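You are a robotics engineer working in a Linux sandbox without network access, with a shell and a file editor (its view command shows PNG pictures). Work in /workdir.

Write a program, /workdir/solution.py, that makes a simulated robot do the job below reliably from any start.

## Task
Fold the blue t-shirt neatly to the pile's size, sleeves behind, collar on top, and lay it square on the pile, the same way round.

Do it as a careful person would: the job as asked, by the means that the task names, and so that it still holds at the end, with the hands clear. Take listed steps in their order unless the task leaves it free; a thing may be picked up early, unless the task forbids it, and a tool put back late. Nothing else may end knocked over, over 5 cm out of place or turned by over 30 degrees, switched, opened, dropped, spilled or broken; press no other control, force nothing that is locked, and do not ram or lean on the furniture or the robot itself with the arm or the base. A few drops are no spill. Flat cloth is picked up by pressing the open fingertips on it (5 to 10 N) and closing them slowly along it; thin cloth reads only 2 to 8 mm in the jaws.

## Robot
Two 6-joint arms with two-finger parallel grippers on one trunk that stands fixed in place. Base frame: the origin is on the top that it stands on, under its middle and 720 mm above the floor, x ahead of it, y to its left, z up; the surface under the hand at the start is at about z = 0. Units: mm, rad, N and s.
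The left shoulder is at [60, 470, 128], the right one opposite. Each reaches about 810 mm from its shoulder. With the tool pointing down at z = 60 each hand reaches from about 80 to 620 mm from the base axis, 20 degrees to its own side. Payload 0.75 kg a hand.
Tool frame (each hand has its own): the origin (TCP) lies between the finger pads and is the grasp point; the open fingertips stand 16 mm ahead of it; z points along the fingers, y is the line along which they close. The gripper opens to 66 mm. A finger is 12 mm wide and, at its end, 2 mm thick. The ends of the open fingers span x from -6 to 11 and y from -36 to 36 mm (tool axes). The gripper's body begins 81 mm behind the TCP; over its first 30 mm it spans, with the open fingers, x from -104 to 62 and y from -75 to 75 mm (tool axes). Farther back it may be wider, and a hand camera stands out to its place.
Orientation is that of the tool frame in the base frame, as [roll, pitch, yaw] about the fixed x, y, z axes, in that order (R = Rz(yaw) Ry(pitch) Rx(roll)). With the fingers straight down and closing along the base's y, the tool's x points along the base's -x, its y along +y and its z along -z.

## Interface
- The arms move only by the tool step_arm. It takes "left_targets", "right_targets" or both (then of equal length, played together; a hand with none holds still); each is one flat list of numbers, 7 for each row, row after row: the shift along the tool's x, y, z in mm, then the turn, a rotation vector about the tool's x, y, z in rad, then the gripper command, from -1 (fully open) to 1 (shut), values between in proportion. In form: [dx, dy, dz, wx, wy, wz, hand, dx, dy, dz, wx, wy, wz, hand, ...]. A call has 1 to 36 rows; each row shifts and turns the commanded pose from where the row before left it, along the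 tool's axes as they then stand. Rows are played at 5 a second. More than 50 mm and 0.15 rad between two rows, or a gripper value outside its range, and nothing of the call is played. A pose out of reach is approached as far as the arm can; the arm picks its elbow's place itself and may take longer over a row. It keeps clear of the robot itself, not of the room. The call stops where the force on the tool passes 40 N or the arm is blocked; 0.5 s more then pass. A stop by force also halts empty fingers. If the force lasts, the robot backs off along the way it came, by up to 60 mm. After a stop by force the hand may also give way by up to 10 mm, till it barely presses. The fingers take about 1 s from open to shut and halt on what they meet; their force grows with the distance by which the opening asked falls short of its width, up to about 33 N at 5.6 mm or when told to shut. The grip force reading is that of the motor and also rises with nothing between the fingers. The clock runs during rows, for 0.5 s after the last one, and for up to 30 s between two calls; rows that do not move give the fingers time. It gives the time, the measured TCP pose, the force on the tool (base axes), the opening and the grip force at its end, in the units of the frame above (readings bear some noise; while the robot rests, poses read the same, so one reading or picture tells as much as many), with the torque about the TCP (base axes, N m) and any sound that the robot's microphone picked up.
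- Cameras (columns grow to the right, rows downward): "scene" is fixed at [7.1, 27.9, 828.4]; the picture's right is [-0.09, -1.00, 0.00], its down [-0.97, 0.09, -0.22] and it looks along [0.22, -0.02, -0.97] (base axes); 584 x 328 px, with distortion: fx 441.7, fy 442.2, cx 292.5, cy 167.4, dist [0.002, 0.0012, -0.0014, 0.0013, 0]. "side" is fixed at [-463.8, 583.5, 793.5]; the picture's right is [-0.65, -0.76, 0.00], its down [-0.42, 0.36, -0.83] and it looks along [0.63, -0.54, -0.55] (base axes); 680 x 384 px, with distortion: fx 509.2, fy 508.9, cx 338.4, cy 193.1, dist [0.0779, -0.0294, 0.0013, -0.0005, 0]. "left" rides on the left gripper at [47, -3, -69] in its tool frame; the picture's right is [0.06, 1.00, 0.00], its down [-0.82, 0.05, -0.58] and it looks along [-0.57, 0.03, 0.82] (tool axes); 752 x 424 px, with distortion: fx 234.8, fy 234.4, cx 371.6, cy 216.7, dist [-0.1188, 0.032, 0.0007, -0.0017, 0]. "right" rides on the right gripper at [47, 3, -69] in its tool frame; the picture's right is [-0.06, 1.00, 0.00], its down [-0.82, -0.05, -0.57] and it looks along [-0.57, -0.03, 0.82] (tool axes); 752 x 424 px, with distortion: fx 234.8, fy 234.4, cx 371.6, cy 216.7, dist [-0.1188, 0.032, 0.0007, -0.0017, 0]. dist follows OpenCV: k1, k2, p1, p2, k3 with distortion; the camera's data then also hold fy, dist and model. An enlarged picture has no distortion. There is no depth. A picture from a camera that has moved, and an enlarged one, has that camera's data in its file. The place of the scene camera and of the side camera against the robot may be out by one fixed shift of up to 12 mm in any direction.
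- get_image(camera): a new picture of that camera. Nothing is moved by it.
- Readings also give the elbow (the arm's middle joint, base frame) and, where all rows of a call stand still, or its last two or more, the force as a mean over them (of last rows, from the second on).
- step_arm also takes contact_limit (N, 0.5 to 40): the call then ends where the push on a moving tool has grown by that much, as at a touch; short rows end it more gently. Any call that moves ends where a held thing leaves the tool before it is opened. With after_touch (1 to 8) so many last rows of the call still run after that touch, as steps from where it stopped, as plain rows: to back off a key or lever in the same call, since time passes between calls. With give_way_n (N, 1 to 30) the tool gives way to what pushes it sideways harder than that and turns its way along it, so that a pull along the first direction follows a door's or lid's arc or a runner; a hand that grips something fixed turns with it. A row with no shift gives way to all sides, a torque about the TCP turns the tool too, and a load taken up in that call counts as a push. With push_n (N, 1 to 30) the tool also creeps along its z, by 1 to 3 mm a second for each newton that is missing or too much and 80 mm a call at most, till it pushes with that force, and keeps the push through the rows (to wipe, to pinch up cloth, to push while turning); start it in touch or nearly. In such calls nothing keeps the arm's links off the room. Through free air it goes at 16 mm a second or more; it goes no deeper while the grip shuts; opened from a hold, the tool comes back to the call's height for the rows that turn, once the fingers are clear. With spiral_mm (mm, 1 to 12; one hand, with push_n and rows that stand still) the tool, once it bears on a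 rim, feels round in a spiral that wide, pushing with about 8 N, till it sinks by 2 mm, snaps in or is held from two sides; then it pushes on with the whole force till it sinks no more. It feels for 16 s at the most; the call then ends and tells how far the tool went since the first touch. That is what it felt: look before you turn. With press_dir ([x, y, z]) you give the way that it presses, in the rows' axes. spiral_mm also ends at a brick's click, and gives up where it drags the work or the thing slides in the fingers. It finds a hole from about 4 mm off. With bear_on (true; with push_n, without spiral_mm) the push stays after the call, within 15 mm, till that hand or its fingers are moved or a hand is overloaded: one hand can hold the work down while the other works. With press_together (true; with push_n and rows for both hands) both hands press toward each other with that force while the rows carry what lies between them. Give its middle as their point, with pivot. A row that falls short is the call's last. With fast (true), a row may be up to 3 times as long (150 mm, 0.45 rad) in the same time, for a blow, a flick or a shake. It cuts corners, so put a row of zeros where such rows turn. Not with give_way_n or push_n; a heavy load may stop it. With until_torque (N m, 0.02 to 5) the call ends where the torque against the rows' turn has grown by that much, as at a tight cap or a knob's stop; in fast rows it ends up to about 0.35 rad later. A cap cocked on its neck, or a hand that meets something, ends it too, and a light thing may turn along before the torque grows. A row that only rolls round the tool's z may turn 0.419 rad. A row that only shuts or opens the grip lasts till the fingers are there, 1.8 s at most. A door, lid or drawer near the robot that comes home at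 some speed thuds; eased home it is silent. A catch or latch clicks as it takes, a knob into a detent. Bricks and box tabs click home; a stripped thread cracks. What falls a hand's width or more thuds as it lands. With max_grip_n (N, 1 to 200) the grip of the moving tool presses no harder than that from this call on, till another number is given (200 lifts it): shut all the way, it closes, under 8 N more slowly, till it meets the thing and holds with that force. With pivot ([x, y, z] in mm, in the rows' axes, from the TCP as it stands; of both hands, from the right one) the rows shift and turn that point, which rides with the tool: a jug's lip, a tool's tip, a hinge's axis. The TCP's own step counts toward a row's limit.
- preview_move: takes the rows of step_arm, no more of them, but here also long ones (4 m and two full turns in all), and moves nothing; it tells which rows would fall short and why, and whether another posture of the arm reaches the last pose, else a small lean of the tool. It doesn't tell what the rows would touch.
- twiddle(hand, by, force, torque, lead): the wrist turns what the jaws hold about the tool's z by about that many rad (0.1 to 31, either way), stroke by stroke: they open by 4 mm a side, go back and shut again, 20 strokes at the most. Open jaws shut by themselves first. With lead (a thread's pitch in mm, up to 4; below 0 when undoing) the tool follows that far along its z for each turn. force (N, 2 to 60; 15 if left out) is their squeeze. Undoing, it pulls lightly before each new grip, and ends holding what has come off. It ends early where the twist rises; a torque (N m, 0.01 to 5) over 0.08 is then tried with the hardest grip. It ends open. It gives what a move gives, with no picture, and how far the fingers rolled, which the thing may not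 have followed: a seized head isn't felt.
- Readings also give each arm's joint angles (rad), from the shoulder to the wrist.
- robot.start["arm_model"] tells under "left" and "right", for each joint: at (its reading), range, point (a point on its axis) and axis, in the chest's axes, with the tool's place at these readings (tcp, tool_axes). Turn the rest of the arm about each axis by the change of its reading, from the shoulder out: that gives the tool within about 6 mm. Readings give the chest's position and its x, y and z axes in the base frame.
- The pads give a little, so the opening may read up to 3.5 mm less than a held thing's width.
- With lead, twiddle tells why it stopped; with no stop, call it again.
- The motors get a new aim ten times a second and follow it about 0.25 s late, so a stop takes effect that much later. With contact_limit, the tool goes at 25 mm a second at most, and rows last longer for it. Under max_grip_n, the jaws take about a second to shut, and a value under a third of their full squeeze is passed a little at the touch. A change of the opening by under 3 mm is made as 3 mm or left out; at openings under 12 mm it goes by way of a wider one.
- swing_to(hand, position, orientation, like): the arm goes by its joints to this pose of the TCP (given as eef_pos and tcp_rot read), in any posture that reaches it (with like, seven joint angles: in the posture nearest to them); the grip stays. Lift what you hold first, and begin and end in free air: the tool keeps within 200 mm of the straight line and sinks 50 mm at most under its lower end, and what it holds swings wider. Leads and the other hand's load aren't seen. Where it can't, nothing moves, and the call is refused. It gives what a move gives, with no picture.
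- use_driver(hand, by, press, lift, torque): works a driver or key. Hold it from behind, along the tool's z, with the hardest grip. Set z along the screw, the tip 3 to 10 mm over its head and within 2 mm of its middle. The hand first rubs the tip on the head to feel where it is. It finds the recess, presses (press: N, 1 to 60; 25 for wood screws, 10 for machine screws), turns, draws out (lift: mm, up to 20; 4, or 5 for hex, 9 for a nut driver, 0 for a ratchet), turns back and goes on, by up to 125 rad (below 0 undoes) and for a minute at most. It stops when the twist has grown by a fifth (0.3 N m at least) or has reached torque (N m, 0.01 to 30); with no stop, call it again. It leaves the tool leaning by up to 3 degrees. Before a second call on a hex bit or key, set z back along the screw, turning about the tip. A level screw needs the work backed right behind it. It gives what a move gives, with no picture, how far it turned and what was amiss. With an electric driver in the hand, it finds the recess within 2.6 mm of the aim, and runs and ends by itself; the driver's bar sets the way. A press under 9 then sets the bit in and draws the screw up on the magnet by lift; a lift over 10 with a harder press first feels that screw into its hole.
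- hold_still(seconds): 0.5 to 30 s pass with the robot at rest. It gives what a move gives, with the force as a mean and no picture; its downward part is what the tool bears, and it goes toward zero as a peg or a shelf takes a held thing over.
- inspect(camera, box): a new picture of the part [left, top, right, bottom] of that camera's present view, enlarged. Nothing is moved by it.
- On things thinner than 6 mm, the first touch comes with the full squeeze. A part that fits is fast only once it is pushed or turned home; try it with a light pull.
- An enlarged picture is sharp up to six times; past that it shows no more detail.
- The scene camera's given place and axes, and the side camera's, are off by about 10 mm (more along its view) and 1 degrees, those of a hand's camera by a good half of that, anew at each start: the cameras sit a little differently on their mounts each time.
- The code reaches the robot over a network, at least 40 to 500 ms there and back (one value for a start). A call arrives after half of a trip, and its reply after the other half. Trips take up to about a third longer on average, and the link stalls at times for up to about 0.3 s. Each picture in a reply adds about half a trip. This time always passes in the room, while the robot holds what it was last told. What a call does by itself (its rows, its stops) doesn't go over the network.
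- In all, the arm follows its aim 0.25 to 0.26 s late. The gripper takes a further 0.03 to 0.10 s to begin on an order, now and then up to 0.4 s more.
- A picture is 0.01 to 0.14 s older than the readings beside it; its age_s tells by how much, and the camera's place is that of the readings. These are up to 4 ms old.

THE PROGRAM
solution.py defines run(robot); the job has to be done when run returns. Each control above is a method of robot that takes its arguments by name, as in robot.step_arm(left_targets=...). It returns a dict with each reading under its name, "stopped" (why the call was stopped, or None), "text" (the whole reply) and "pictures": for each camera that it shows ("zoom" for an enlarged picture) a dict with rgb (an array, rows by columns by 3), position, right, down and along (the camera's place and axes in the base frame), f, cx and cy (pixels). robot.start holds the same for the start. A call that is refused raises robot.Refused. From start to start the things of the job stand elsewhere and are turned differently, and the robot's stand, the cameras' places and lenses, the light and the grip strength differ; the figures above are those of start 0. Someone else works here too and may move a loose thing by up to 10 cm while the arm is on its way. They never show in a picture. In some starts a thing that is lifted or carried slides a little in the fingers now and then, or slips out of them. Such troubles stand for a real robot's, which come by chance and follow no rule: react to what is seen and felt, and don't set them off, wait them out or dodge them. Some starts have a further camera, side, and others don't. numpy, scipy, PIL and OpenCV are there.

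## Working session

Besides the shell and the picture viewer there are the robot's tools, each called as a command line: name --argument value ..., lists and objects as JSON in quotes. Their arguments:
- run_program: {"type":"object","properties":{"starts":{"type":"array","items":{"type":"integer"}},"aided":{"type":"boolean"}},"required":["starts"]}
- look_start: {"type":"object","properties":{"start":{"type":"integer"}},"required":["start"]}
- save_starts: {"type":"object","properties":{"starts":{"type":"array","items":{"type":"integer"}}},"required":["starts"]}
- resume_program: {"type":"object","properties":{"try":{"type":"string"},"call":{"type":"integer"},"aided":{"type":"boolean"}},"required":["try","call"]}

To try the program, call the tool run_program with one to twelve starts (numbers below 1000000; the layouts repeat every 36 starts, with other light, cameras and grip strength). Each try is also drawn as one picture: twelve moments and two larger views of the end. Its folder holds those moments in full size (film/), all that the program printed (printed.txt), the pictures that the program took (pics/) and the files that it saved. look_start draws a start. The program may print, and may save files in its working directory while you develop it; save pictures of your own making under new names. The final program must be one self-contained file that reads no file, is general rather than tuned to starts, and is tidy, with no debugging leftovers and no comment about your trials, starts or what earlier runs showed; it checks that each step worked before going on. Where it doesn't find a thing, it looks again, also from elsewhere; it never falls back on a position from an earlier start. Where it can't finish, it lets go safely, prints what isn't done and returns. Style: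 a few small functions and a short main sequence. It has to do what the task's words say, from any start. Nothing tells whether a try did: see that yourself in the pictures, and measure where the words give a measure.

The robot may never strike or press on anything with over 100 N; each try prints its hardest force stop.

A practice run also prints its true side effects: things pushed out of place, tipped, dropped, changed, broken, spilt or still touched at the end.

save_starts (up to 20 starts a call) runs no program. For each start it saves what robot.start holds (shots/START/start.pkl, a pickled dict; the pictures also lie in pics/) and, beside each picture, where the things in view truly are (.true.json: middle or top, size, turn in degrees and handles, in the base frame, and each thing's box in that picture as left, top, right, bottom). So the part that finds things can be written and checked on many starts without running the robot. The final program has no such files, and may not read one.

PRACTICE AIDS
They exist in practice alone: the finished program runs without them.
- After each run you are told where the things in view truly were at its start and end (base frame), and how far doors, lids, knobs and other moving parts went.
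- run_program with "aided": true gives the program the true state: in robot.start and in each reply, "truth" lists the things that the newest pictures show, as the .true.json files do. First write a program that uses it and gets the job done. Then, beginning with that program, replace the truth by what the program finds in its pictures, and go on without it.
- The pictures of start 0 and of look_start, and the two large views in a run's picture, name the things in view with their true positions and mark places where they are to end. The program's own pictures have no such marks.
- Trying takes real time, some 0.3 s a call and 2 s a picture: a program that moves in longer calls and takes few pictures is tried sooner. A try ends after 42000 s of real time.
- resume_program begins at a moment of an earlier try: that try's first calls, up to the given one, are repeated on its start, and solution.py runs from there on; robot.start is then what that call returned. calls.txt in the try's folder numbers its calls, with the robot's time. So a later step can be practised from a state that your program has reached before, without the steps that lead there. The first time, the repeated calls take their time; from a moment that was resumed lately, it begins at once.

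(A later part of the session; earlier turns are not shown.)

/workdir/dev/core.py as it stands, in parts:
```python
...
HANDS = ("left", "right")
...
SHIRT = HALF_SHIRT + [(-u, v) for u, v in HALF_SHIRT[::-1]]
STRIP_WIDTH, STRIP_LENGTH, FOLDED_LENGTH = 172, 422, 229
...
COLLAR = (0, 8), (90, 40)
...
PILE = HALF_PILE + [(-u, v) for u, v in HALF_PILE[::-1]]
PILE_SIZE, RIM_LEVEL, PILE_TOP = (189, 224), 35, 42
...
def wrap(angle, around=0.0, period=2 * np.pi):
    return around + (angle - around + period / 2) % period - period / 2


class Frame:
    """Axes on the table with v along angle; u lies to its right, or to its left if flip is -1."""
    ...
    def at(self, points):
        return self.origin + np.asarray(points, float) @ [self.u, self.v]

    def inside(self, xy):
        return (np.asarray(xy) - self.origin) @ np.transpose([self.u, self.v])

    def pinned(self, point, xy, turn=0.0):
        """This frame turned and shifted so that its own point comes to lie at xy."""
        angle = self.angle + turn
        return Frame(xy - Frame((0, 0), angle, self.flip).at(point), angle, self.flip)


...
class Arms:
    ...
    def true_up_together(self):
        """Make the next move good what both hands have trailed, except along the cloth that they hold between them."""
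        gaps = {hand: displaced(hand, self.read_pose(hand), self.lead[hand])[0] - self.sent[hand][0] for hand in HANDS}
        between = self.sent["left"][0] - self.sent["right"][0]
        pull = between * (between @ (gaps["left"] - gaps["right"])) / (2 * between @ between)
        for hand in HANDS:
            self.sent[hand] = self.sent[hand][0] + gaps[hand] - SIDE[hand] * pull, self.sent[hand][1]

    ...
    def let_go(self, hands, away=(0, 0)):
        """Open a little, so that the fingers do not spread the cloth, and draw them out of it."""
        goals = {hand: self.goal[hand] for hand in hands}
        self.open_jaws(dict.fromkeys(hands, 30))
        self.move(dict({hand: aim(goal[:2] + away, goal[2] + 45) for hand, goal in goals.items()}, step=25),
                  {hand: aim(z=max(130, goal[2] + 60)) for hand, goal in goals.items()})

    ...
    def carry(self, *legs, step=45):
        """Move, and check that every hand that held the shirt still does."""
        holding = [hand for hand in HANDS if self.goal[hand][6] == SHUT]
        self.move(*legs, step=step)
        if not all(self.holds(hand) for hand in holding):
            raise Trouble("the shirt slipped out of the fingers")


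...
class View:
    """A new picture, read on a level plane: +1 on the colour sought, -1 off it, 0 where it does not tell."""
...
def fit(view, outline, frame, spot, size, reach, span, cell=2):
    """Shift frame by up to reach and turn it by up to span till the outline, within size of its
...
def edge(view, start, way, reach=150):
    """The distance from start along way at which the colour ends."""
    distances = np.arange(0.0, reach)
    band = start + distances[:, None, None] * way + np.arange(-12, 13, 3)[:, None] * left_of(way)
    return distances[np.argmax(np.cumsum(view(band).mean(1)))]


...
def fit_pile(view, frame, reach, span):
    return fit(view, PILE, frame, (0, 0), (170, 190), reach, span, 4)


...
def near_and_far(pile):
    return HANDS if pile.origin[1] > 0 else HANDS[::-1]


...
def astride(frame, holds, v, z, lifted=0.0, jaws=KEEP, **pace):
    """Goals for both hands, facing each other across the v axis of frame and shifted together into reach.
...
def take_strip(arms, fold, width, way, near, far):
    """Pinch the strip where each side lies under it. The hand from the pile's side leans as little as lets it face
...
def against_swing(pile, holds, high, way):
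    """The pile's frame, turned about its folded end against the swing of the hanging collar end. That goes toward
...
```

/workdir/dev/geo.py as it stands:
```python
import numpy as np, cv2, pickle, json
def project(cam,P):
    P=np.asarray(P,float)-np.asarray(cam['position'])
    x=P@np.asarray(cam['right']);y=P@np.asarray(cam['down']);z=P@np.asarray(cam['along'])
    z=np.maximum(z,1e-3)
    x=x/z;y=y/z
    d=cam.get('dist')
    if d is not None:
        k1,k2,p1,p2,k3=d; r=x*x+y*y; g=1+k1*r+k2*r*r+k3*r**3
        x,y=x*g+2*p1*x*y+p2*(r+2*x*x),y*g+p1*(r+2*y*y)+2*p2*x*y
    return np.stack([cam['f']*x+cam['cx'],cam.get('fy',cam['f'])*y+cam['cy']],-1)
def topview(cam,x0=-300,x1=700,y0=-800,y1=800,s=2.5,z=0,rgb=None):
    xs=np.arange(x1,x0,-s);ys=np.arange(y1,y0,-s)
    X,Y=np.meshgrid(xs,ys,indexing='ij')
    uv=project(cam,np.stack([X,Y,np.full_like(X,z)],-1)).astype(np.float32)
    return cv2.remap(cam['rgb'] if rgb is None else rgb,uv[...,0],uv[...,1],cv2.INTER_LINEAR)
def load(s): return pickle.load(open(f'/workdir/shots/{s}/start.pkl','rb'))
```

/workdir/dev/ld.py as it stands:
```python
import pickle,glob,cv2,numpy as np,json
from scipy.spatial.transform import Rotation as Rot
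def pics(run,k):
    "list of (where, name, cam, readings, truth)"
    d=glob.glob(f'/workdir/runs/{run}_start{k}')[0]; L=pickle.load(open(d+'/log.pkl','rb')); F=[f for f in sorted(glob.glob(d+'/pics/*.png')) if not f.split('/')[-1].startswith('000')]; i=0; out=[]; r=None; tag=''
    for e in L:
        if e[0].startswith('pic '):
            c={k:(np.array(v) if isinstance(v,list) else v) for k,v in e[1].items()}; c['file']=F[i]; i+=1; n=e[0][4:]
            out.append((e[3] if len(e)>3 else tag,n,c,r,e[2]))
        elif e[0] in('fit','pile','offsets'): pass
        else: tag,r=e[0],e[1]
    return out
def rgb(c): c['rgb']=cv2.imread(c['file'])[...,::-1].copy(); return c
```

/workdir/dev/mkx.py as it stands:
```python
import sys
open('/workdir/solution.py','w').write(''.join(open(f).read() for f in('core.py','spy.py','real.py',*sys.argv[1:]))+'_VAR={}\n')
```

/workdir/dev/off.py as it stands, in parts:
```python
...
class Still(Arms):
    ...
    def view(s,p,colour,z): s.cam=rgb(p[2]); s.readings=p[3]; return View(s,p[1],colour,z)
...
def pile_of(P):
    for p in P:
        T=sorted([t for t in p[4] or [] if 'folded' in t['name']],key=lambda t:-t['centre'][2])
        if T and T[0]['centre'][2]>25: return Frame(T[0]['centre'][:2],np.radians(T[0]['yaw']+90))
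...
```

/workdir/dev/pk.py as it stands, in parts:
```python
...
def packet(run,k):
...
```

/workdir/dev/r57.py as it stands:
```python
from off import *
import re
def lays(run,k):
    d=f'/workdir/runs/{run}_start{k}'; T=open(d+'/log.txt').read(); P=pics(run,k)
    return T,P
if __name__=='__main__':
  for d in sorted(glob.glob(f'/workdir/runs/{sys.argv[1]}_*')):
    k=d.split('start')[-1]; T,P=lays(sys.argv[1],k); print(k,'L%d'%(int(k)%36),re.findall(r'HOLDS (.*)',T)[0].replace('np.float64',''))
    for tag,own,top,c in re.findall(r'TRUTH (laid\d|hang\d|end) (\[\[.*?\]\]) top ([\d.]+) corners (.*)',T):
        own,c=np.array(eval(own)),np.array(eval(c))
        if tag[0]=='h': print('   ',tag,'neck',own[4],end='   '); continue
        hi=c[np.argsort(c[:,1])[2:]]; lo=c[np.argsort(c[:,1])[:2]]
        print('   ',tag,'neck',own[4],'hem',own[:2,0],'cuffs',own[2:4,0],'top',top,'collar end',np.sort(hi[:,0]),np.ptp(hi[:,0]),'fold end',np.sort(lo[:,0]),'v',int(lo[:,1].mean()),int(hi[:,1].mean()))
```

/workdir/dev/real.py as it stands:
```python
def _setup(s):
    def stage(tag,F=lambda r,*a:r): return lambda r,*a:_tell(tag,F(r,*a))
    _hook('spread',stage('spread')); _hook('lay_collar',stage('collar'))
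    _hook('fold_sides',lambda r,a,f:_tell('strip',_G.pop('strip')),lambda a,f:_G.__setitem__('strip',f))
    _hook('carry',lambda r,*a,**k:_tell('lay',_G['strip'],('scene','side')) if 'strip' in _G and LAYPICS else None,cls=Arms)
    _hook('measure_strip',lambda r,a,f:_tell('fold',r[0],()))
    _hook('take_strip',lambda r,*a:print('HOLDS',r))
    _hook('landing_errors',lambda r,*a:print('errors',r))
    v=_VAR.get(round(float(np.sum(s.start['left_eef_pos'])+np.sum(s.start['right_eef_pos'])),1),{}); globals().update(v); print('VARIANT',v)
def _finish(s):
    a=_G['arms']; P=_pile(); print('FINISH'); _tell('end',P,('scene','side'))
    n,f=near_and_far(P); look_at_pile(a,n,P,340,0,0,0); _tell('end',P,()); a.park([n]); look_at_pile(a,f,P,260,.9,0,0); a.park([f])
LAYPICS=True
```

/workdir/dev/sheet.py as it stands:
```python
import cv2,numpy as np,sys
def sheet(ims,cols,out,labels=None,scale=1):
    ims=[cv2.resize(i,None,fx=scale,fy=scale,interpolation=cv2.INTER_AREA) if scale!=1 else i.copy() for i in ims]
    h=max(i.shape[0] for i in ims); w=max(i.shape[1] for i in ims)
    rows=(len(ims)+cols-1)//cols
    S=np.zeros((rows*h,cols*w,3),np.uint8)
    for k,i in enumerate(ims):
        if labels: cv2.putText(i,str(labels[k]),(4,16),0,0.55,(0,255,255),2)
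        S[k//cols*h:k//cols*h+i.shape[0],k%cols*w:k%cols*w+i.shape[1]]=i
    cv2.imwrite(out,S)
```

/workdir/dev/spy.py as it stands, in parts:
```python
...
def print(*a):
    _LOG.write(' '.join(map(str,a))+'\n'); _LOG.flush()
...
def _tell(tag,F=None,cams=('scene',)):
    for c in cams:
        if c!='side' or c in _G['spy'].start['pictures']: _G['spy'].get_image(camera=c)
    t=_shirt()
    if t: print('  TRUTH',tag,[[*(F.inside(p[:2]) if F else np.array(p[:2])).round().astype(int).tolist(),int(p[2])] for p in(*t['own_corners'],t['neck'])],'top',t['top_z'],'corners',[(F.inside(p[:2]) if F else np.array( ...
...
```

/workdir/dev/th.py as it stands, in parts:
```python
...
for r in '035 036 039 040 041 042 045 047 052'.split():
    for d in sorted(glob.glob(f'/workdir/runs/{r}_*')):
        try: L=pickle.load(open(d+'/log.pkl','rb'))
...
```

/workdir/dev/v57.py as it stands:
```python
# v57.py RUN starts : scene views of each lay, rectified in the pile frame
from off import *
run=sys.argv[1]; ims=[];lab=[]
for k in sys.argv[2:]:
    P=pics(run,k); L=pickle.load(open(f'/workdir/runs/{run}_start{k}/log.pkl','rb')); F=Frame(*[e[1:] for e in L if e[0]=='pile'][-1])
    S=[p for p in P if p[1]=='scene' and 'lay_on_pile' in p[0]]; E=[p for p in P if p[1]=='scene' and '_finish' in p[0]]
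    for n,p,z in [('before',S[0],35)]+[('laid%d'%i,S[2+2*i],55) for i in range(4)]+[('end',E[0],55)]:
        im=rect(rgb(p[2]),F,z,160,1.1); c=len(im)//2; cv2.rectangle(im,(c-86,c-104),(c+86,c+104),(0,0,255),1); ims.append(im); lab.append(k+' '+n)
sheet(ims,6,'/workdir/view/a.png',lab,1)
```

View /workdir/view/a.png

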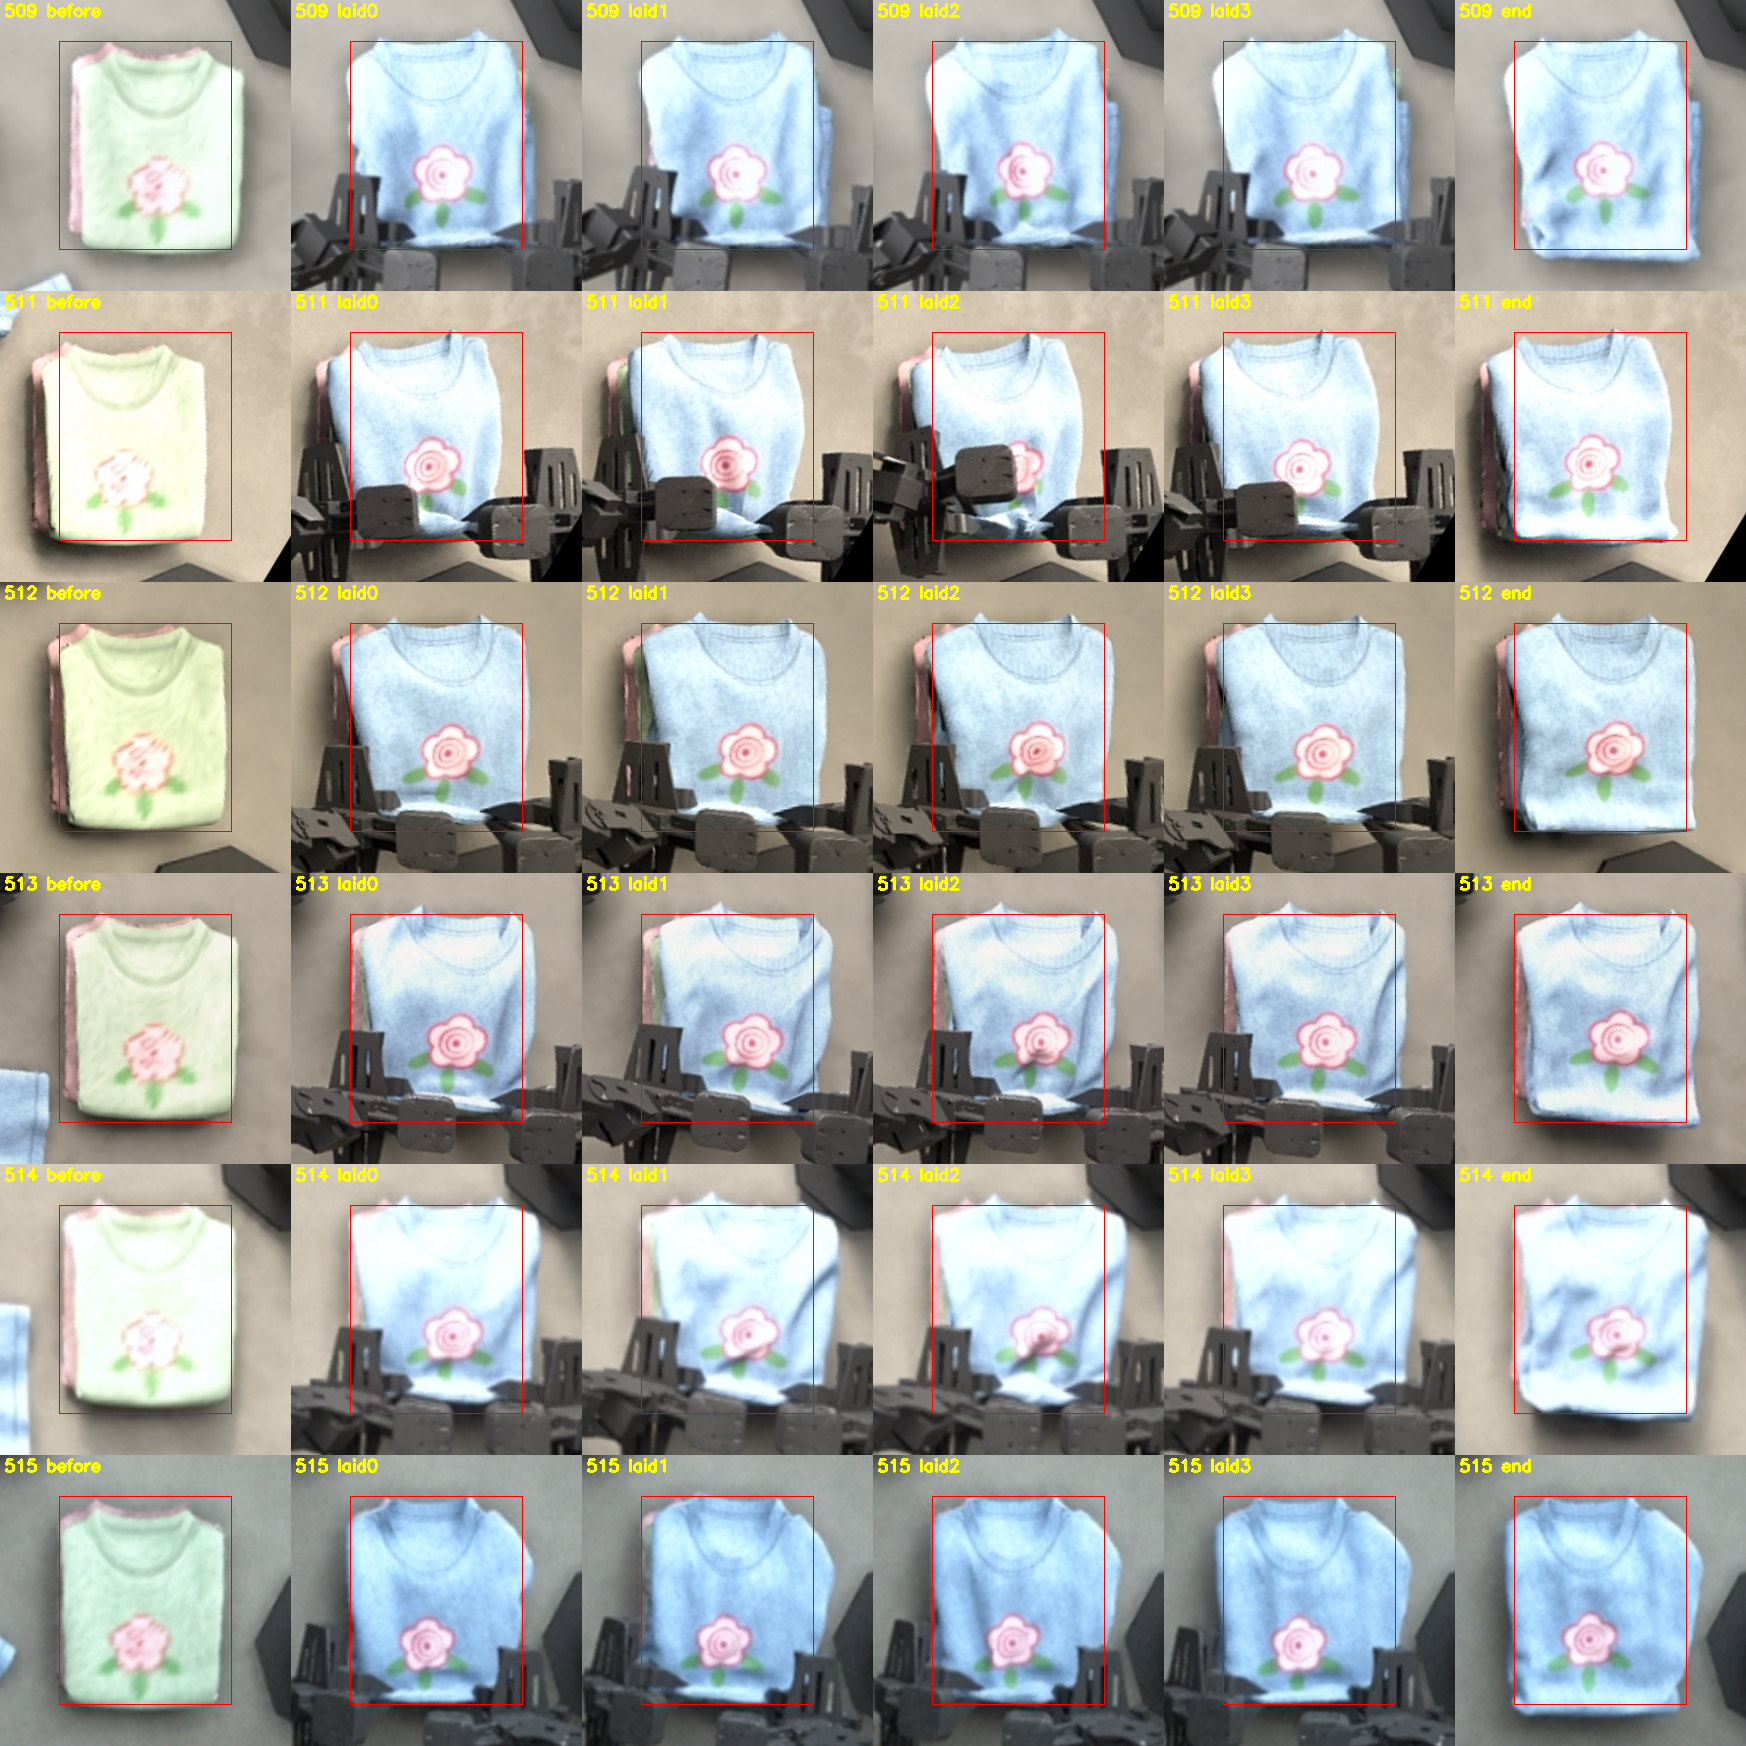

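View /workdir/view/b.png

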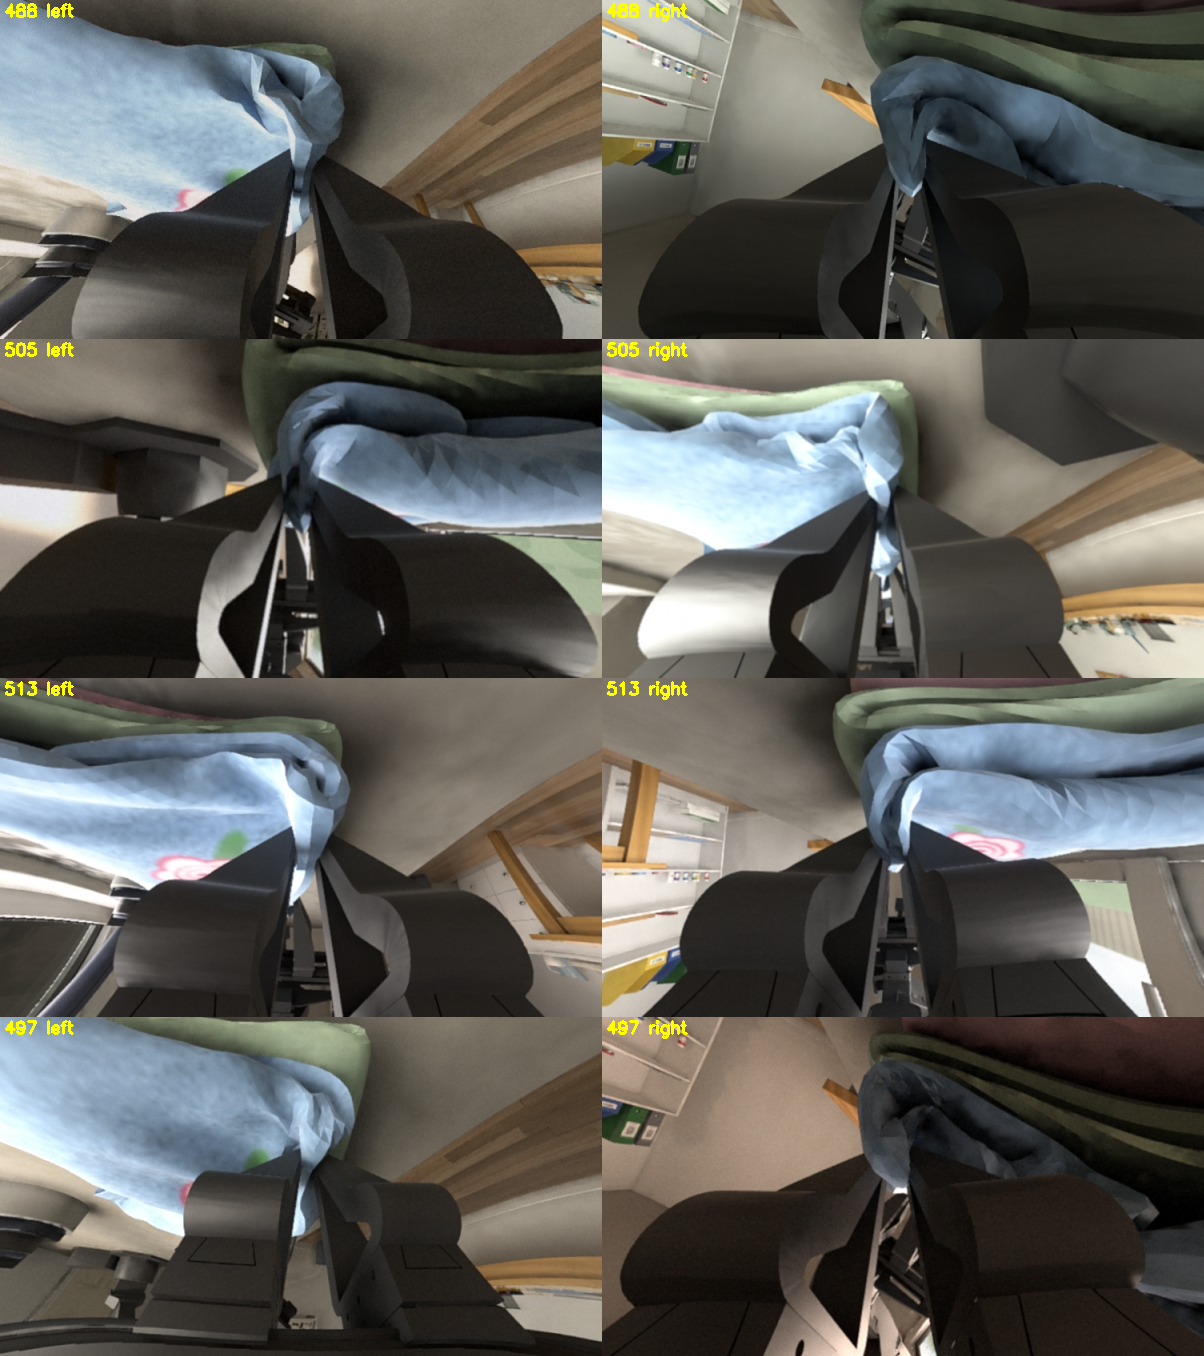

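```bash
cd /workdir/dev; cat > m57.py <<'E'
# accuracy of the scene camera's measure of the collar end, against truth (true pile frame)
from off import *
from multiprocessing import Pool
import re
def measure(S,p,seen,colour,z=50):
    V=S.view(p,colour,z)
    C,s=fit(V,SHIRT,Frame(seen.at((0,112)),seen.angle+np.pi),COLLAR[0],(75,30),45,0.15)
    E=[np.mean([edge(V,seen.at((0,v)),q*seen.u) for v in (45,65)]) for q in(-1,1)]
    return seen.inside(C.at(COLLAR[0]))[0],s,*E
def one(d):
    run,k=d.split('/')[-1].split('_start'); P=pics(run,k); L=pickle.load(open(d+'/log.pkl','rb')); S=Still()
    F=Frame(*[e[1:] for e in L if e[0]=='pile'][-1]); T=pile_of(P) or F
    Sc=[p for p in P if p[1]=='scene']; B=[p for p in Sc if 'lay_on_pile' in p[0]]
    first=B[0] if run=='057' else Sc[0]
    seen,score=fit(S.view(first,pale,RIM_LEVEL),PILE,F,(0,0),(170,190),40,0.05,2)
    Q=[B[2+2*i] for i in range(4)] if run=='057' else [p for p in Sc if '_finish' in p[0]][:1]
    out=[]
    for p in Q:
        t=[x for x in p[4] or [] if 'blue' in x['name']]
        if not t: continue
        c=T.inside(np.array(t[-1]['corners'])[:,:2]); hi=np.sort(c[np.argsort(c[:,1])[2:],0])
        out.append((run,k,score,*F.inside(seen.origin),T.inside(np.array(t[-1]['neck'][:2]))[0],*hi,*measure(S,p,seen,blue),*measure(S,p,seen,blue_or_glare)))
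    return out
if __name__=='__main__':
    D=[d for r in sys.argv[1:] for d in sorted(glob.glob(f'/workdir/runs/{r}_*'))]
    R=[r for o in Pool(2).map(one,D) for r in o]; pickle.dump(R,open('/tmp/m57.pkl','wb'))
    for r in R: print('%s %s pile %.2f at %3.0f %3.0f | true neck %3.0f ends %4.0f %3.0f | blue %3.0f (%.2f) %3.0f %3.0f | glare %3.0f (%.2f) %3.0f %3.0f'%r)
E
time python3 m57.py 057
```

```text
057 484 pile 0.72 at   6   4 | true neck  11 ends  -88  94 | blue  10 (0.89)  92  97 | glare  10 (0.89)  92  97
057 484 pile 0.72 at   6   4 | true neck  24 ends  -86 108 | blue  26 (0.88)  87 110 | glare  26 (0.88)  87 110
057 484 pile 0.72 at   6   4 | true neck  10 ends  -99  97 | blue  14 (0.88) 100 100 | glare  14 (0.88) 100 100
057 484 pile 0.72 at   6   4 | true neck   8 ends -100  93 | blue  12 (0.89) 104  99 | glare  12 (0.89) 104  99
057 486 pile 0.74 at   2  10 | true neck  -8 ends -104 105 | blue -10 (0.87)  99 104 | glare -10 (0.87)  99 104
057 486 pile 0.74 at   2  10 | true neck   5 ends  -92 121 | blue   2 (0.87)  88 120 | glare   2 (0.87)  88 120
057 486 pile 0.74 at   2  10 | true neck  -7 ends -102 111 | blue -10 (0.84)  97 112 | glare -10 (0.84)  97 112
057 486 pile 0.74 at   2  10 | true neck  -9 ends -105 109 | blue  -8 (0.87) 102 112 | glare  -8 (0.87) 102 112
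057 488 pile 0.04 at -29  15 | true neck -15 ends -101  83 | blue -36 (0.00)   0   0 | glare -36 (0.00)   0   0
057 488 pile 0.04 at -29  15 | true neck  -5 ends  -93  99 | blue -36 (0.00)   0   0 | glare -36 (0.00)   0   0
057 488 pile 0.04 at -29  15 | true neck -14 ends -102 100 | blue -36 (0.00)   0   0 | glare -36 (0.00)   0   0
057 488 pile 0.04 at -29  15 | true neck -17 ends  -98 110 | blue -36 (0.00)   0   0 | glare -36 (0.00)   0   0
057 497 pile 0.69 at   8  30 | true neck   6 ends  -91  56 | blue  10 (0.86)  82  98 | glare  10 (0.86)  82  98
057 497 pile 0.69 at   8  30 | true neck  11 ends  -85  65 | blue  15 (0.83)  80 108 | glare  15 (0.83)  80 108
057 497 pile 0.69 at   8  30 | true neck   8 ends  -88 100 | blue  10 (0.83)  84 108 | glare  10 (0.83)  84 108
057 497 pile 0.69 at   8  30 | true neck  -1 ends  -99  91 | blue   2 (0.81)  94 104 | glare   2 (0.81)  94 104
057 500 pile 0.74 at   3 -26 | true neck  14 ends  -93 100 | blue  16 (0.92)  96 110 | glare  16 (0.92)  96 110
057 500 pile 0.74 at   3 -26 | true neck  27 ends  -81 111 | blue  27 (0.91)  94 118 | glare  27 (0.91)  94 118
057 500 pile 0.74 at   3 -26 | true neck  12 ends  -88  94 | blue  12 (0.92)  96 105 | glare  12 (0.92)  96 105
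057 500 pile 0.74 at   3 -26 | true neck  13 ends  -89  94 | blue  12 (0.92)  98 108 | glare  12 (0.92)  98 108
057 505 pile 0.70 at  -3 -10 | true neck  -6 ends -110  89 | blue  -2 (0.91) 103  98 | glare  -2 (0.91) 103  98
057 505 pile 0.70 at  -3 -10 | true neck   3 ends -103  99 | blue   8 (0.93)  98 106 | glare   8 (0.93)  98 106
057 505 pile 0.70 at  -3 -10 | true neck  -5 ends -103 100 | blue  -2 (0.92) 106 102 | glare  -2 (0.92) 106 102
057 505 pile 0.70 at  -3 -10 | true neck  -9 ends -115  97 | blue  -6 (0.93) 111 102 | glare  -6 (0.93) 111 102
057 509 pile 0.73 at  16  -4 | true neck -20 ends -107  59 | blue -17 (0.91) 110  78 | glare -17 (0.91) 110  78
057 509 pile 0.73 at  16  -4 | true neck -13 ends -102  76 | blue -10 (0.92) 106  86 | glare -10 (0.92) 106  86
057 509 pile 0.73 at  16  -4 | true neck -21 ends -108  67 | blue -19 (0.92) 113  85 | glare -19 (0.92) 113  85
057 509 pile 0.73 at  16  -4 | true neck -23 ends -109  65 | blue -23 (0.91) 117  85 | glare -23 (0.91) 117  85
057 511 pile 0.65 at -22  -5 | true neck  -4 ends  -97  72 | blue   0 (0.89)  89  94 | glare   0 (0.89)  89  94
057 511 pile 0.65 at -22  -5 | true neck  11 ends  -84  89 | blue  16 (0.92)  78 106 | glare  16 (0.92)  78 106
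057 511 pile 0.65 at -22  -5 | true neck -10 ends  -96  67 | blue  -3 (0.88)  88  92 | glare  -3 (0.88)  88  92
057 511 pile 0.65 at -22  -5 | true neck  -6 ends  -97  78 | blue  -0 (0.92)  89  98 | glare  -0 (0.92)  89  98
057 512 pile 0.73 at  -2   2 | true neck  10 ends  -99 102 | blue  14 (0.91)  92 106 | glare  14 (0.91)  92 106
057 512 pile 0.73 at  -2   2 | true neck  28 ends  -86 105 | blue  28 (0.91)  78 114 | glare  28 (0.91)  78 114
057 512 pile 0.73 at  -2   2 | true neck  16 ends  -88 111 | blue  18 (0.92)  85 111 | glare  18 (0.92)  85 111
057 512 pile 0.73 at  -2   2 | true neck  13 ends  -90 108 | blue  14 (0.91)  90 110 | glare  14 (0.91)  90 110
057 513 pile 0.76 at  12   4 | true neck  25 ends  -84  89 | blue  22 (0.91)  88  97 | glare  22 (0.91)  88  97
057 513 pile 0.76 at  12   4 | true neck  36 ends  -83  86 | blue  30 (0.92)  81 102 | glare  30 (0.92)  81 102
057 513 pile 0.76 at  12   4 | true neck  25 ends  -92  76 | blue  20 (0.92)  90  98 | glare  20 (0.92)  90  98
057 513 pile 0.76 at  12   4 | true neck  22 ends  -96  71 | blue  18 (0.91)  94  94 | glare  18 (0.91)  94  94
057 514 pile 0.68 at   8   8 | true neck  12 ends  -94  96 | blue  12 (0.91)  94 104 | glare  12 (0.91)  95 104
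057 514 pile 0.68 at   8   8 | true neck  28 ends  -88 112 | blue  26 (0.90)  86 114 | glare  26 (0.90)  86 114
057 514 pile 0.68 at   8   8 | true neck  21 ends  -97 105 | blue  18 (0.90)  93 112 | glare  18 (0.90)  93 112
057 514 pile 0.68 at   8   8 | true neck  17 ends  -91  97 | blue  14 (0.91)  92 109 | glare  14 (0.91)  92 109
057 515 pile 0.76 at  -4  -6 | true neck  -5 ends  -99  76 | blue  -8 (0.80)  92 106 | glare  -8 (0.80)  92 106
057 515 pile 0.76 at  -4  -6 | true neck  13 ends  -81  97 | blue   9 (0.82)  77 115 | glare   9 (0.82)  77 115
057 515 pile 0.76 at  -4  -6 | true neck  -4 ends  -95  90 | blue  -2 (0.83)  89 112 | glare  -2 (0.83)  89 112
057 515 pile 0.76 at  -4  -6 | true neck -12 ends -104  84 | blue -10 (0.82)  96 110 | glare -10 (0.82)  96 110
real	0m2.721s
user	0m4.479s
sys	0m0.400s
```

```bash
cd /workdir/dev; python3 m57.py 036 039 040 041 042 045 047 052 > /tmp/m.txt; python3 - <<'E'
import pickle,numpy as np
np.set_printoptions(suppress=True,precision=1,linewidth=200)
R=pickle.load(open('/tmp/m57.pkl','rb')); A=np.array([r[2:] for r in R]); print(len(R))
ok=(A[:,0]>.4)&(A[:,7]>.6); print('ok',ok.sum())
e=A[:,6]-A[:,3]; print('err',e[ok].mean(),e[ok].std(),np.percentile(e[ok],[0,2,10,50,90,98,100]))
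print('true neck sd',A[:,3].mean(),A[:,3].std(),np.percentile(np.abs(A[:,3]),[50,75,90,95,100]))
print('pile score',np.percentile(A[:,0],[0,5,10,25,50]))
L=open('/tmp/m.txt').read().split('\n')
for r,a,o,x,l in zip(R,A,ok,e,L):
    if not o or abs(x)>7 or abs(a[3])>18 or a[0]<.55: print('L%2d'%(int(r[1])%36),l)
E
```

```text
96
ok 82
err -0.913872040697881 5.605952886124919 [-32.2 -13.1  -4.9  -0.6   4.8   7.7  13.5]
true neck sd -0.02053971660610358 17.55423893752648 [10.3 17.5 28.8 36.1 58.1]
pile score [0.  0.3 0.4 0.7 0.7]
L 6 036 222 pile 0.72 at -12   4 | true neck -33 ends  -84  63 | blue -28 (0.89)  94  72 | glare -28 (0.89)  94  72
L 7 036 223 pile 0.00 at -38 -32 | true neck   7 ends  -94  89 | blue -42 (0.01)   0   0 | glare -42 (0.01)   0   0
L27 036 243 pile 0.76 at  22 -14 | true neck  -9 ends -118  86 | blue -18 (0.89) 130 107 | glare -18 (0.89) 130 107
L30 036 246 pile 0.73 at  -6 -34 | true neck  28 ends  -98 120 | blue  26 (0.89)  90 134 | glare  26 (0.89)  90 134
L 3 039 255 pile 0.32 at  -2   4 | true neck  -5 ends  -72  92 | blue -24 (0.55)  96   0 | glare -24 (0.55)  96   0
L14 039 266 pile 0.70 at  18  -8 | true neck -33 ends -102  63 | blue -32 (0.87) 102  84 | glare -32 (0.87) 102  84
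L23 039 275 pile 0.74 at -24  -3 | true neck -37 ends -103  80 | blue -38 (0.89) 104  88 | glare -38 (0.89) 104  88
L28 039 280 pile 0.71 at -26   2 | true neck  25 ends  -94 118 | blue  24 (0.91)  86 120 | glare  24 (0.91)  86 120
L30 039 282 pile 0.74 at  -4  -2 | true neck  26 ends  -86 109 | blue  22 (0.90)  88 120 | glare  22 (0.90)  88 120
L 4 040 292 pile 0.71 at -12  -6 | true neck  20 ends  -74 102 | blue  22 (0.92)  83 108 | glare  22 (0.92)  83 108
L 5 040 293 pile 0.75 at  -8 -14 | true neck -20 ends  -76  95 | blue -22 (0.88) 100  99 | glare -22 (0.88) 100  99
L 6 040 294 pile 0.68 at -18  10 | true neck -58 ends -121  46 | blue -45 (0.79) 114  76 | glare -45 (0.79) 114  76
L20 040 308 pile 0.69 at  -2  12 | true neck  18 ends -106  96 | blue  16 (0.86) 100 114 | glare  16 (0.86) 100 114
L28 040 316 pile 0.72 at -24  18 | true neck   5 ends -106  85 | blue  -4 (0.89) 100 110 | glare  -4 (0.89) 100 110
L31 040 319 pile 0.30 at   4  12 | true neck  23 ends  -85 112 | blue -45 (0.00)   0   0 | glare -45 (0.00)   0   0
L 6 041 330 pile 0.40 at  -8   4 | true neck -18 ends -105  78 | blue -18 (0.91) 106  87 | glare -18 (0.91) 106  87
L27 041 351 pile 0.72 at  16   9 | true neck  24 ends  -85  98 | blue  19 (0.90)  82 114 | glare  19 (0.90)  82 114
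L29 041 353 pile 0.02 at  -2 -26 | true neck  17 ends  -77  94 | blue -26 (0.00)   0   0 | glare -26 (0.00)   0   0
L32 041 356 pile 0.41 at   2 -14 | true neck  16 ends  -92  96 | blue -16 (0.62)  96  17 | glare -16 (0.62)  96  20
L 5 042 365 pile 0.70 at   6  -4 | true neck -45 ends  -93  84 | blue -42 (0.79) 101  98 | glare -42 (0.79) 101  98
L 9 042 369 pile 0.31 at  10  -0 | true neck  45 ends  -78  90 | blue -45 (0.20)  85   0 | glare -45 (0.20)  85   0
L12 042 372 pile 0.72 at  -5  18 | true neck   4 ends  -87  91 | blue  12 (0.91)  94  96 | glare  12 (0.91)  94  96
L18 042 378 pile 0.68 at   0   2 | true neck -14 ends -103  60 | blue  52 (0.13) 149 149 | glare  52 (0.13) 149 149
L27 042 387 pile 0.20 at  16 -10 | true neck  -2 ends  -58 100 | blue -47 (0.19)  80   0 | glare -47 (0.19)  80   0
L30 042 390 pile 0.26 at  11 -27 | true neck  15 ends  -82  93 | blue -46 (0.00)   0   0 | glare -46 (0.00)   0   0
L 5 045 365 pile 0.70 at   6  -4 | true neck -23 ends -124  60 | blue -22 (0.89) 119  98 | glare -22 (0.89) 119  98
L 9 045 369 pile 0.31 at  12  -1 | true neck   5 ends  -84 100 | blue -46 (0.19)  86   0 | glare -46 (0.19)  86   0
L18 045 378 pile 0.68 at   0   2 | true neck -41 ends -107  71 | blue  52 (0.13) 149 149 | glare  52 (0.13) 149 149
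L27 045 387 pile 0.20 at  14  -8 | true neck -11 ends  -89  82 | blue -47 (0.31)  91   0 | glare -47 (0.31)  91   0
L30 045 390 pile 0.26 at  11 -27 | true neck  10 ends  -96  96 | blue -31 (0.00)  46   0 | glare -31 (0.00)  46   0
L33 045 393 pile 0.66 at   4  -2 | true neck   8 ends  -99  85 | blue  16 (0.86)  92 122 | glare  16 (0.86)  92 122
L18 047 306 pile 0.69 at  -7 -18 | true neck -28 ends -107  77 | blue -29 (0.86)  98  95 | glare -29 (0.86)  98  95
L32 047 356 pile 0.41 at   3 -12 | true neck  19 ends  -89 106 | blue  -1 (0.61)  84  20 | glare  -1 (0.61)  84  24
L18 047 378 pile 0.68 at  -0  -2 | true neck  -9 ends  -97  80 | blue  52 (0.13) 149 149 | glare  52 (0.13) 149 149
L10 047 406 pile 0.77 at   4  -2 | true neck  22 ends -100 104 | blue  22 (0.84)  19 120 | glare  22 (0.84)  96 120
L17 047 413 pile 0.75 at -22  18 | true neck  30 ends  -78 122 | blue  24 (0.91)  71 116 | glare  24 (0.91)  71 116
L 3 052 435 pile 0.48 at -12   2 | true neck   5 ends  -77  82 | blue -26 (0.57)  90  20 | glare -26 (0.57)  90  22
L 5 052 437 pile 0.60 at -12   4 | true neck -36 ends -116  87 | blue -35 (0.86) 110  98 | glare -35 (0.87) 110  98
L18 052 450 pile 0.70 at  -2 -10 | true neck -31 ends -109  86 | blue -25 (0.87) 112  98 | glare -25 (0.87) 112  98
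L 5 052 473 pile 0.76 at  -4   0 | true neck -27 ends -111  89 | blue -25 (0.89) 109  91 | glare -25 (0.89) 109  91
```

```bash
cd /workdir/dev; cat > m58.py <<'E'
from off import *
from multiprocessing import Pool
import pk
def one(d):
    run,k=d.split('/')[-1].split('_start'); P=pics(run,k); L=pickle.load(open(d+'/log.pkl','rb')); S=Still()
    F=Frame(*[e[1:] for e in L if e[0]=='pile'][-1]); T=pile_of(P) or F
    Sc=[p for p in P if p[1]=='scene']; Q=[p for p in Sc if '_finish' in p[0]][:1]
    r=pk.packet(run,k)
    if not Q or not r: return
    t=[x for x in Q[0][4] or [] if 'blue' in x['name']]
    if not t: return
    H=pk.packet.V; Eh=[np.mean([edge(H,T.at((0,v)),q*T.u) for v in (40,55,70)]) for q in(-1,1)]
    out=dict(run=run,k=k,c=T.inside(np.array(t[-1]['neck'][:2]))[0],E=Eh,B=F.v[0]<0)
    A=S.view(Sc[0],pale,RIM_LEVEL)
    refs=dict(p4=fit_pile(A,F,40,0),p4s=fit_pile(A,F,40,.05),top=fit(A,PILE,F,(0,50),(170,130),40,0,2),p2=fit(A,PILE,F,(0,0),(170,190),40,0,2))
    for z in(50,56):
      V=S.view(Q[0],blue_or_glare,z)
      for n,(seen,score) in refs.items():
        C,s=fit(V,SHIRT,Frame(seen.at((0,116)),seen.angle+np.pi),COLLAR[0],(75,30),50,0.15)
        out[n,z]=(score,s,seen.inside(C.origin)[0],*[edge(V,seen.at((0,55)),q*seen.u) for q in(-1,1)])
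    return out
if __name__=='__main__':
    D=[d for r in '036 039 040 041 042 045 047 052 057'.split() for d in sorted(glob.glob(f'/workdir/runs/{r}_*'))]
    R=list(filter(None,Pool(2).map(one,D))); pickle.dump(R,open('/tmp/m58.pkl','wb'))
    c=np.array([r['c'] for r in R]); E=np.array([r['E'] for r in R]); m=(E[:,1]-E[:,0])/2; e=(c+2*m)/3
    print('true c sd %.1f m mean %.1f sd %.1f c-m sd %.1f e sd %.1f; |e|>8: %.2f'%(c.std(),m.mean(),m.std(),(c-m).std(),e.std(),(abs(e)>8).mean()))
    for key in [k for k in R[0] if isinstance(k,tuple)]:
        A=np.array([r[key] for r in R]); w=A[:,3]+A[:,4]; ok=(A[:,0]>.35)&(A[:,1]>.7)&(abs(w-195)<45); M=(A[:,4]-A[:,3])/2; ee=(A[:,2]+2*M)/3
        print(key,'ok',ok.sum(),'of',len(R),*['%s %.1f +- %.1f max %.0f'%(n,x[ok].mean(),x[ok].std(),abs(x[ok]).max()) for n,x in(('c',A[:,2]-c),('m',M-m),('w',w-E.sum(1)),('e',ee-e))])
E
python3 m58.py
```

```text
true c sd 17.2 m mean 1.5 sd 8.0 c-m sd 13.9 e sd 9.9; |e|>8: 0.42
('p4', 50) ok 89 of 108 c -1.8 +- 4.5 max 13 m 0.2 +- 4.9 max 19 w 3.7 +- 21.4 max 190 e -0.5 +- 3.6 max 9
('p4s', 50) ok 89 of 108 c -0.1 +- 4.0 max 9 m 0.9 +- 4.6 max 21 w 3.3 +- 21.4 max 190 e 0.5 +- 3.4 max 12
('top', 50) ok 90 of 108 c -0.7 +- 4.0 max 10 m 1.4 +- 4.6 max 23 w 3.6 +- 21.4 max 190 e 0.7 +- 3.2 max 12
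('p2', 50) ok 90 of 108 c -1.0 +- 4.4 max 11 m 1.0 +- 4.8 max 21 w 3.6 +- 21.3 max 190 e 0.3 +- 3.6 max 10
('p4', 56) ok 89 of 108 c -3.7 +- 5.1 max 15 m -1.8 +- 5.0 max 20 w 2.5 +- 21.4 max 189 e -2.4 +- 4.0 max 11
('p4s', 56) ok 89 of 108 c -2.4 +- 4.6 max 12 m -1.1 +- 4.7 max 18 w 2.1 +- 21.2 max 187 e -1.5 +- 3.7 max 9
('top', 56) ok 90 of 108 c -2.6 +- 4.4 max 12 m -0.7 +- 4.7 max 20 w 2.4 +- 21.3 max 189 e -1.3 +- 3.5 max 9
('p2', 56) ok 89 of 108 c -3.1 +- 4.8 max 13 m -1.1 +- 4.9 max 18 w 2.4 +- 21.5 max 189 e -1.7 +- 3.8 max 9
```

```bash
cd /workdir/dev; cat > x58.py <<'E'

LAY=((117, 221, 1), (108, 204, 1), (80, 176, 1), (-20, 81, 0.6), (-77, 37, 0), (-94, 26, 0))
def sideways(arms, seen):
    view = View(arms, "scene", blue_or_glare, PILE_TOP + 8)
    collar, score = fit(view, SHIRT, Frame(seen.at((0, 116)), seen.angle + np.pi), COLLAR[0], (75, 30), 50, 0.15)
    left, right = (edge(view, seen.at((0, 55)), side * seen.u) for side in (-1, 1))
    c=seen.inside(collar.origin)[0]; print('  SIDEWAYS c %.0f score %.2f edges %.0f %.0f'%(c,score,left,right))
    return (c + right - left) / 3 if score > 0.7 and abs(left + right - PILE_SIZE[0]) < 45 else 0
def lay_on_pile(arms, fold, width, pile, way):
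    _tell('before',pile,('scene',))
    seen,score=fit(View(arms,'scene',pale,RIM_LEVEL),PILE,pile,(0,50),(170,130),40,0)
    holds, high = take_strip(arms, fold, width, way, *near_and_far(pile)), PILE_TOP + FOLDED_LENGTH + 14
    holds={hand:(u+np.sign(u)*5,lean) for hand,(u,lean) in holds.items()}
    true=pile
    pile = against_swing(pile, holds, high, way)
    first, last, turn = fold.at((0, 110 if pile.v[0] > 0 else 0)), pile.at((0, 118)), wrap(pile.angle - fold.angle)
    arms.carry(astride(fold, holds, 10, 82, step=25),
               *[astride(Frame(first + (last - first) * share, fold.angle + turn * share), holds, 0, high, share)
                 for share in np.linspace(0, 1, 5)], step=30)
    end=(0,-FOLDED_LENGTH/2); errors=[]
    for i,roll in enumerate((0,.12,-.12,0)):
        turn=np.clip(errors[0]/155,-.2,.2) if i==3 and score>.35 else 0; print('  TURN %.3f roll %.2f'%(turn,roll))
        def at(v,z,l,**k):
            g=astride(pile.pinned(end,pile.at(end),turn*l),holds,v,PILE_TOP+z,l,**k)
            for h in HANDS: g[h][2]+=roll*holds[h][0]*l
            return g
        if i: arms.carry(*[at(*p) for p in LAY[-2::-1]],at(118,high-PILE_TOP,1),step=30)
        _tell('hang%d'%i,true,('scene',))
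        for p in LAY:
            arms.true_up_together()
            arms.carry(at(*p,rows=3), step=25)
            if i==0 and p[0]==-20: _tell('mid',true,HANDS)
        errors.append(sideways(arms,seen)); _tell('laid%d'%i,true,())
    arms.let_go(HANDS, away=-pile.v * 15)
LAYPICS=False
E
python3 mkx.py x58.py; for k in 1 11; do python3 fake.py $k 2>/dev/null | tail -3; grep -c CRASH /tmp/log.txt; grep -c laid /tmp/log.txt; grep "SIDEW\|TURN" /tmp/log.txt; tail -2 /tmp/log.txt; done
```

```text
0
4
  TURN 0.000 roll 0.00
  SIDEWAYS c -0 score 1.00 edges 0 0
  TURN 0.000 roll 0.12
  SIDEWAYS c -0 score 1.00 edges 0 0
  TURN 0.000 roll -0.12
  SIDEWAYS c -0 score 1.00 edges 0 0
  TURN 0.000 roll 0.00
  SIDEWAYS c -0 score 1.00 edges 0 0
WARN spread/basel:-42 lay_on_pile/windowl:-13
total wall 5
0
4
  TURN 0.000 roll 0.00
  SIDEWAYS c -0 score 1.00 edges 0 0
  TURN 0.000 roll 0.12
  SIDEWAYS c -0 score 1.00 edges 0 0
  TURN 0.000 roll -0.12
  SIDEWAYS c -0 score 1.00 edges 0 0
  TURN 0.000 roll 0.00
  SIDEWAYS c -0 score 1.00 edges 0 0
WARN lay_on_pile.take_strip/hands:-10 lay_on_pile/basel:-21
total wall 5
```

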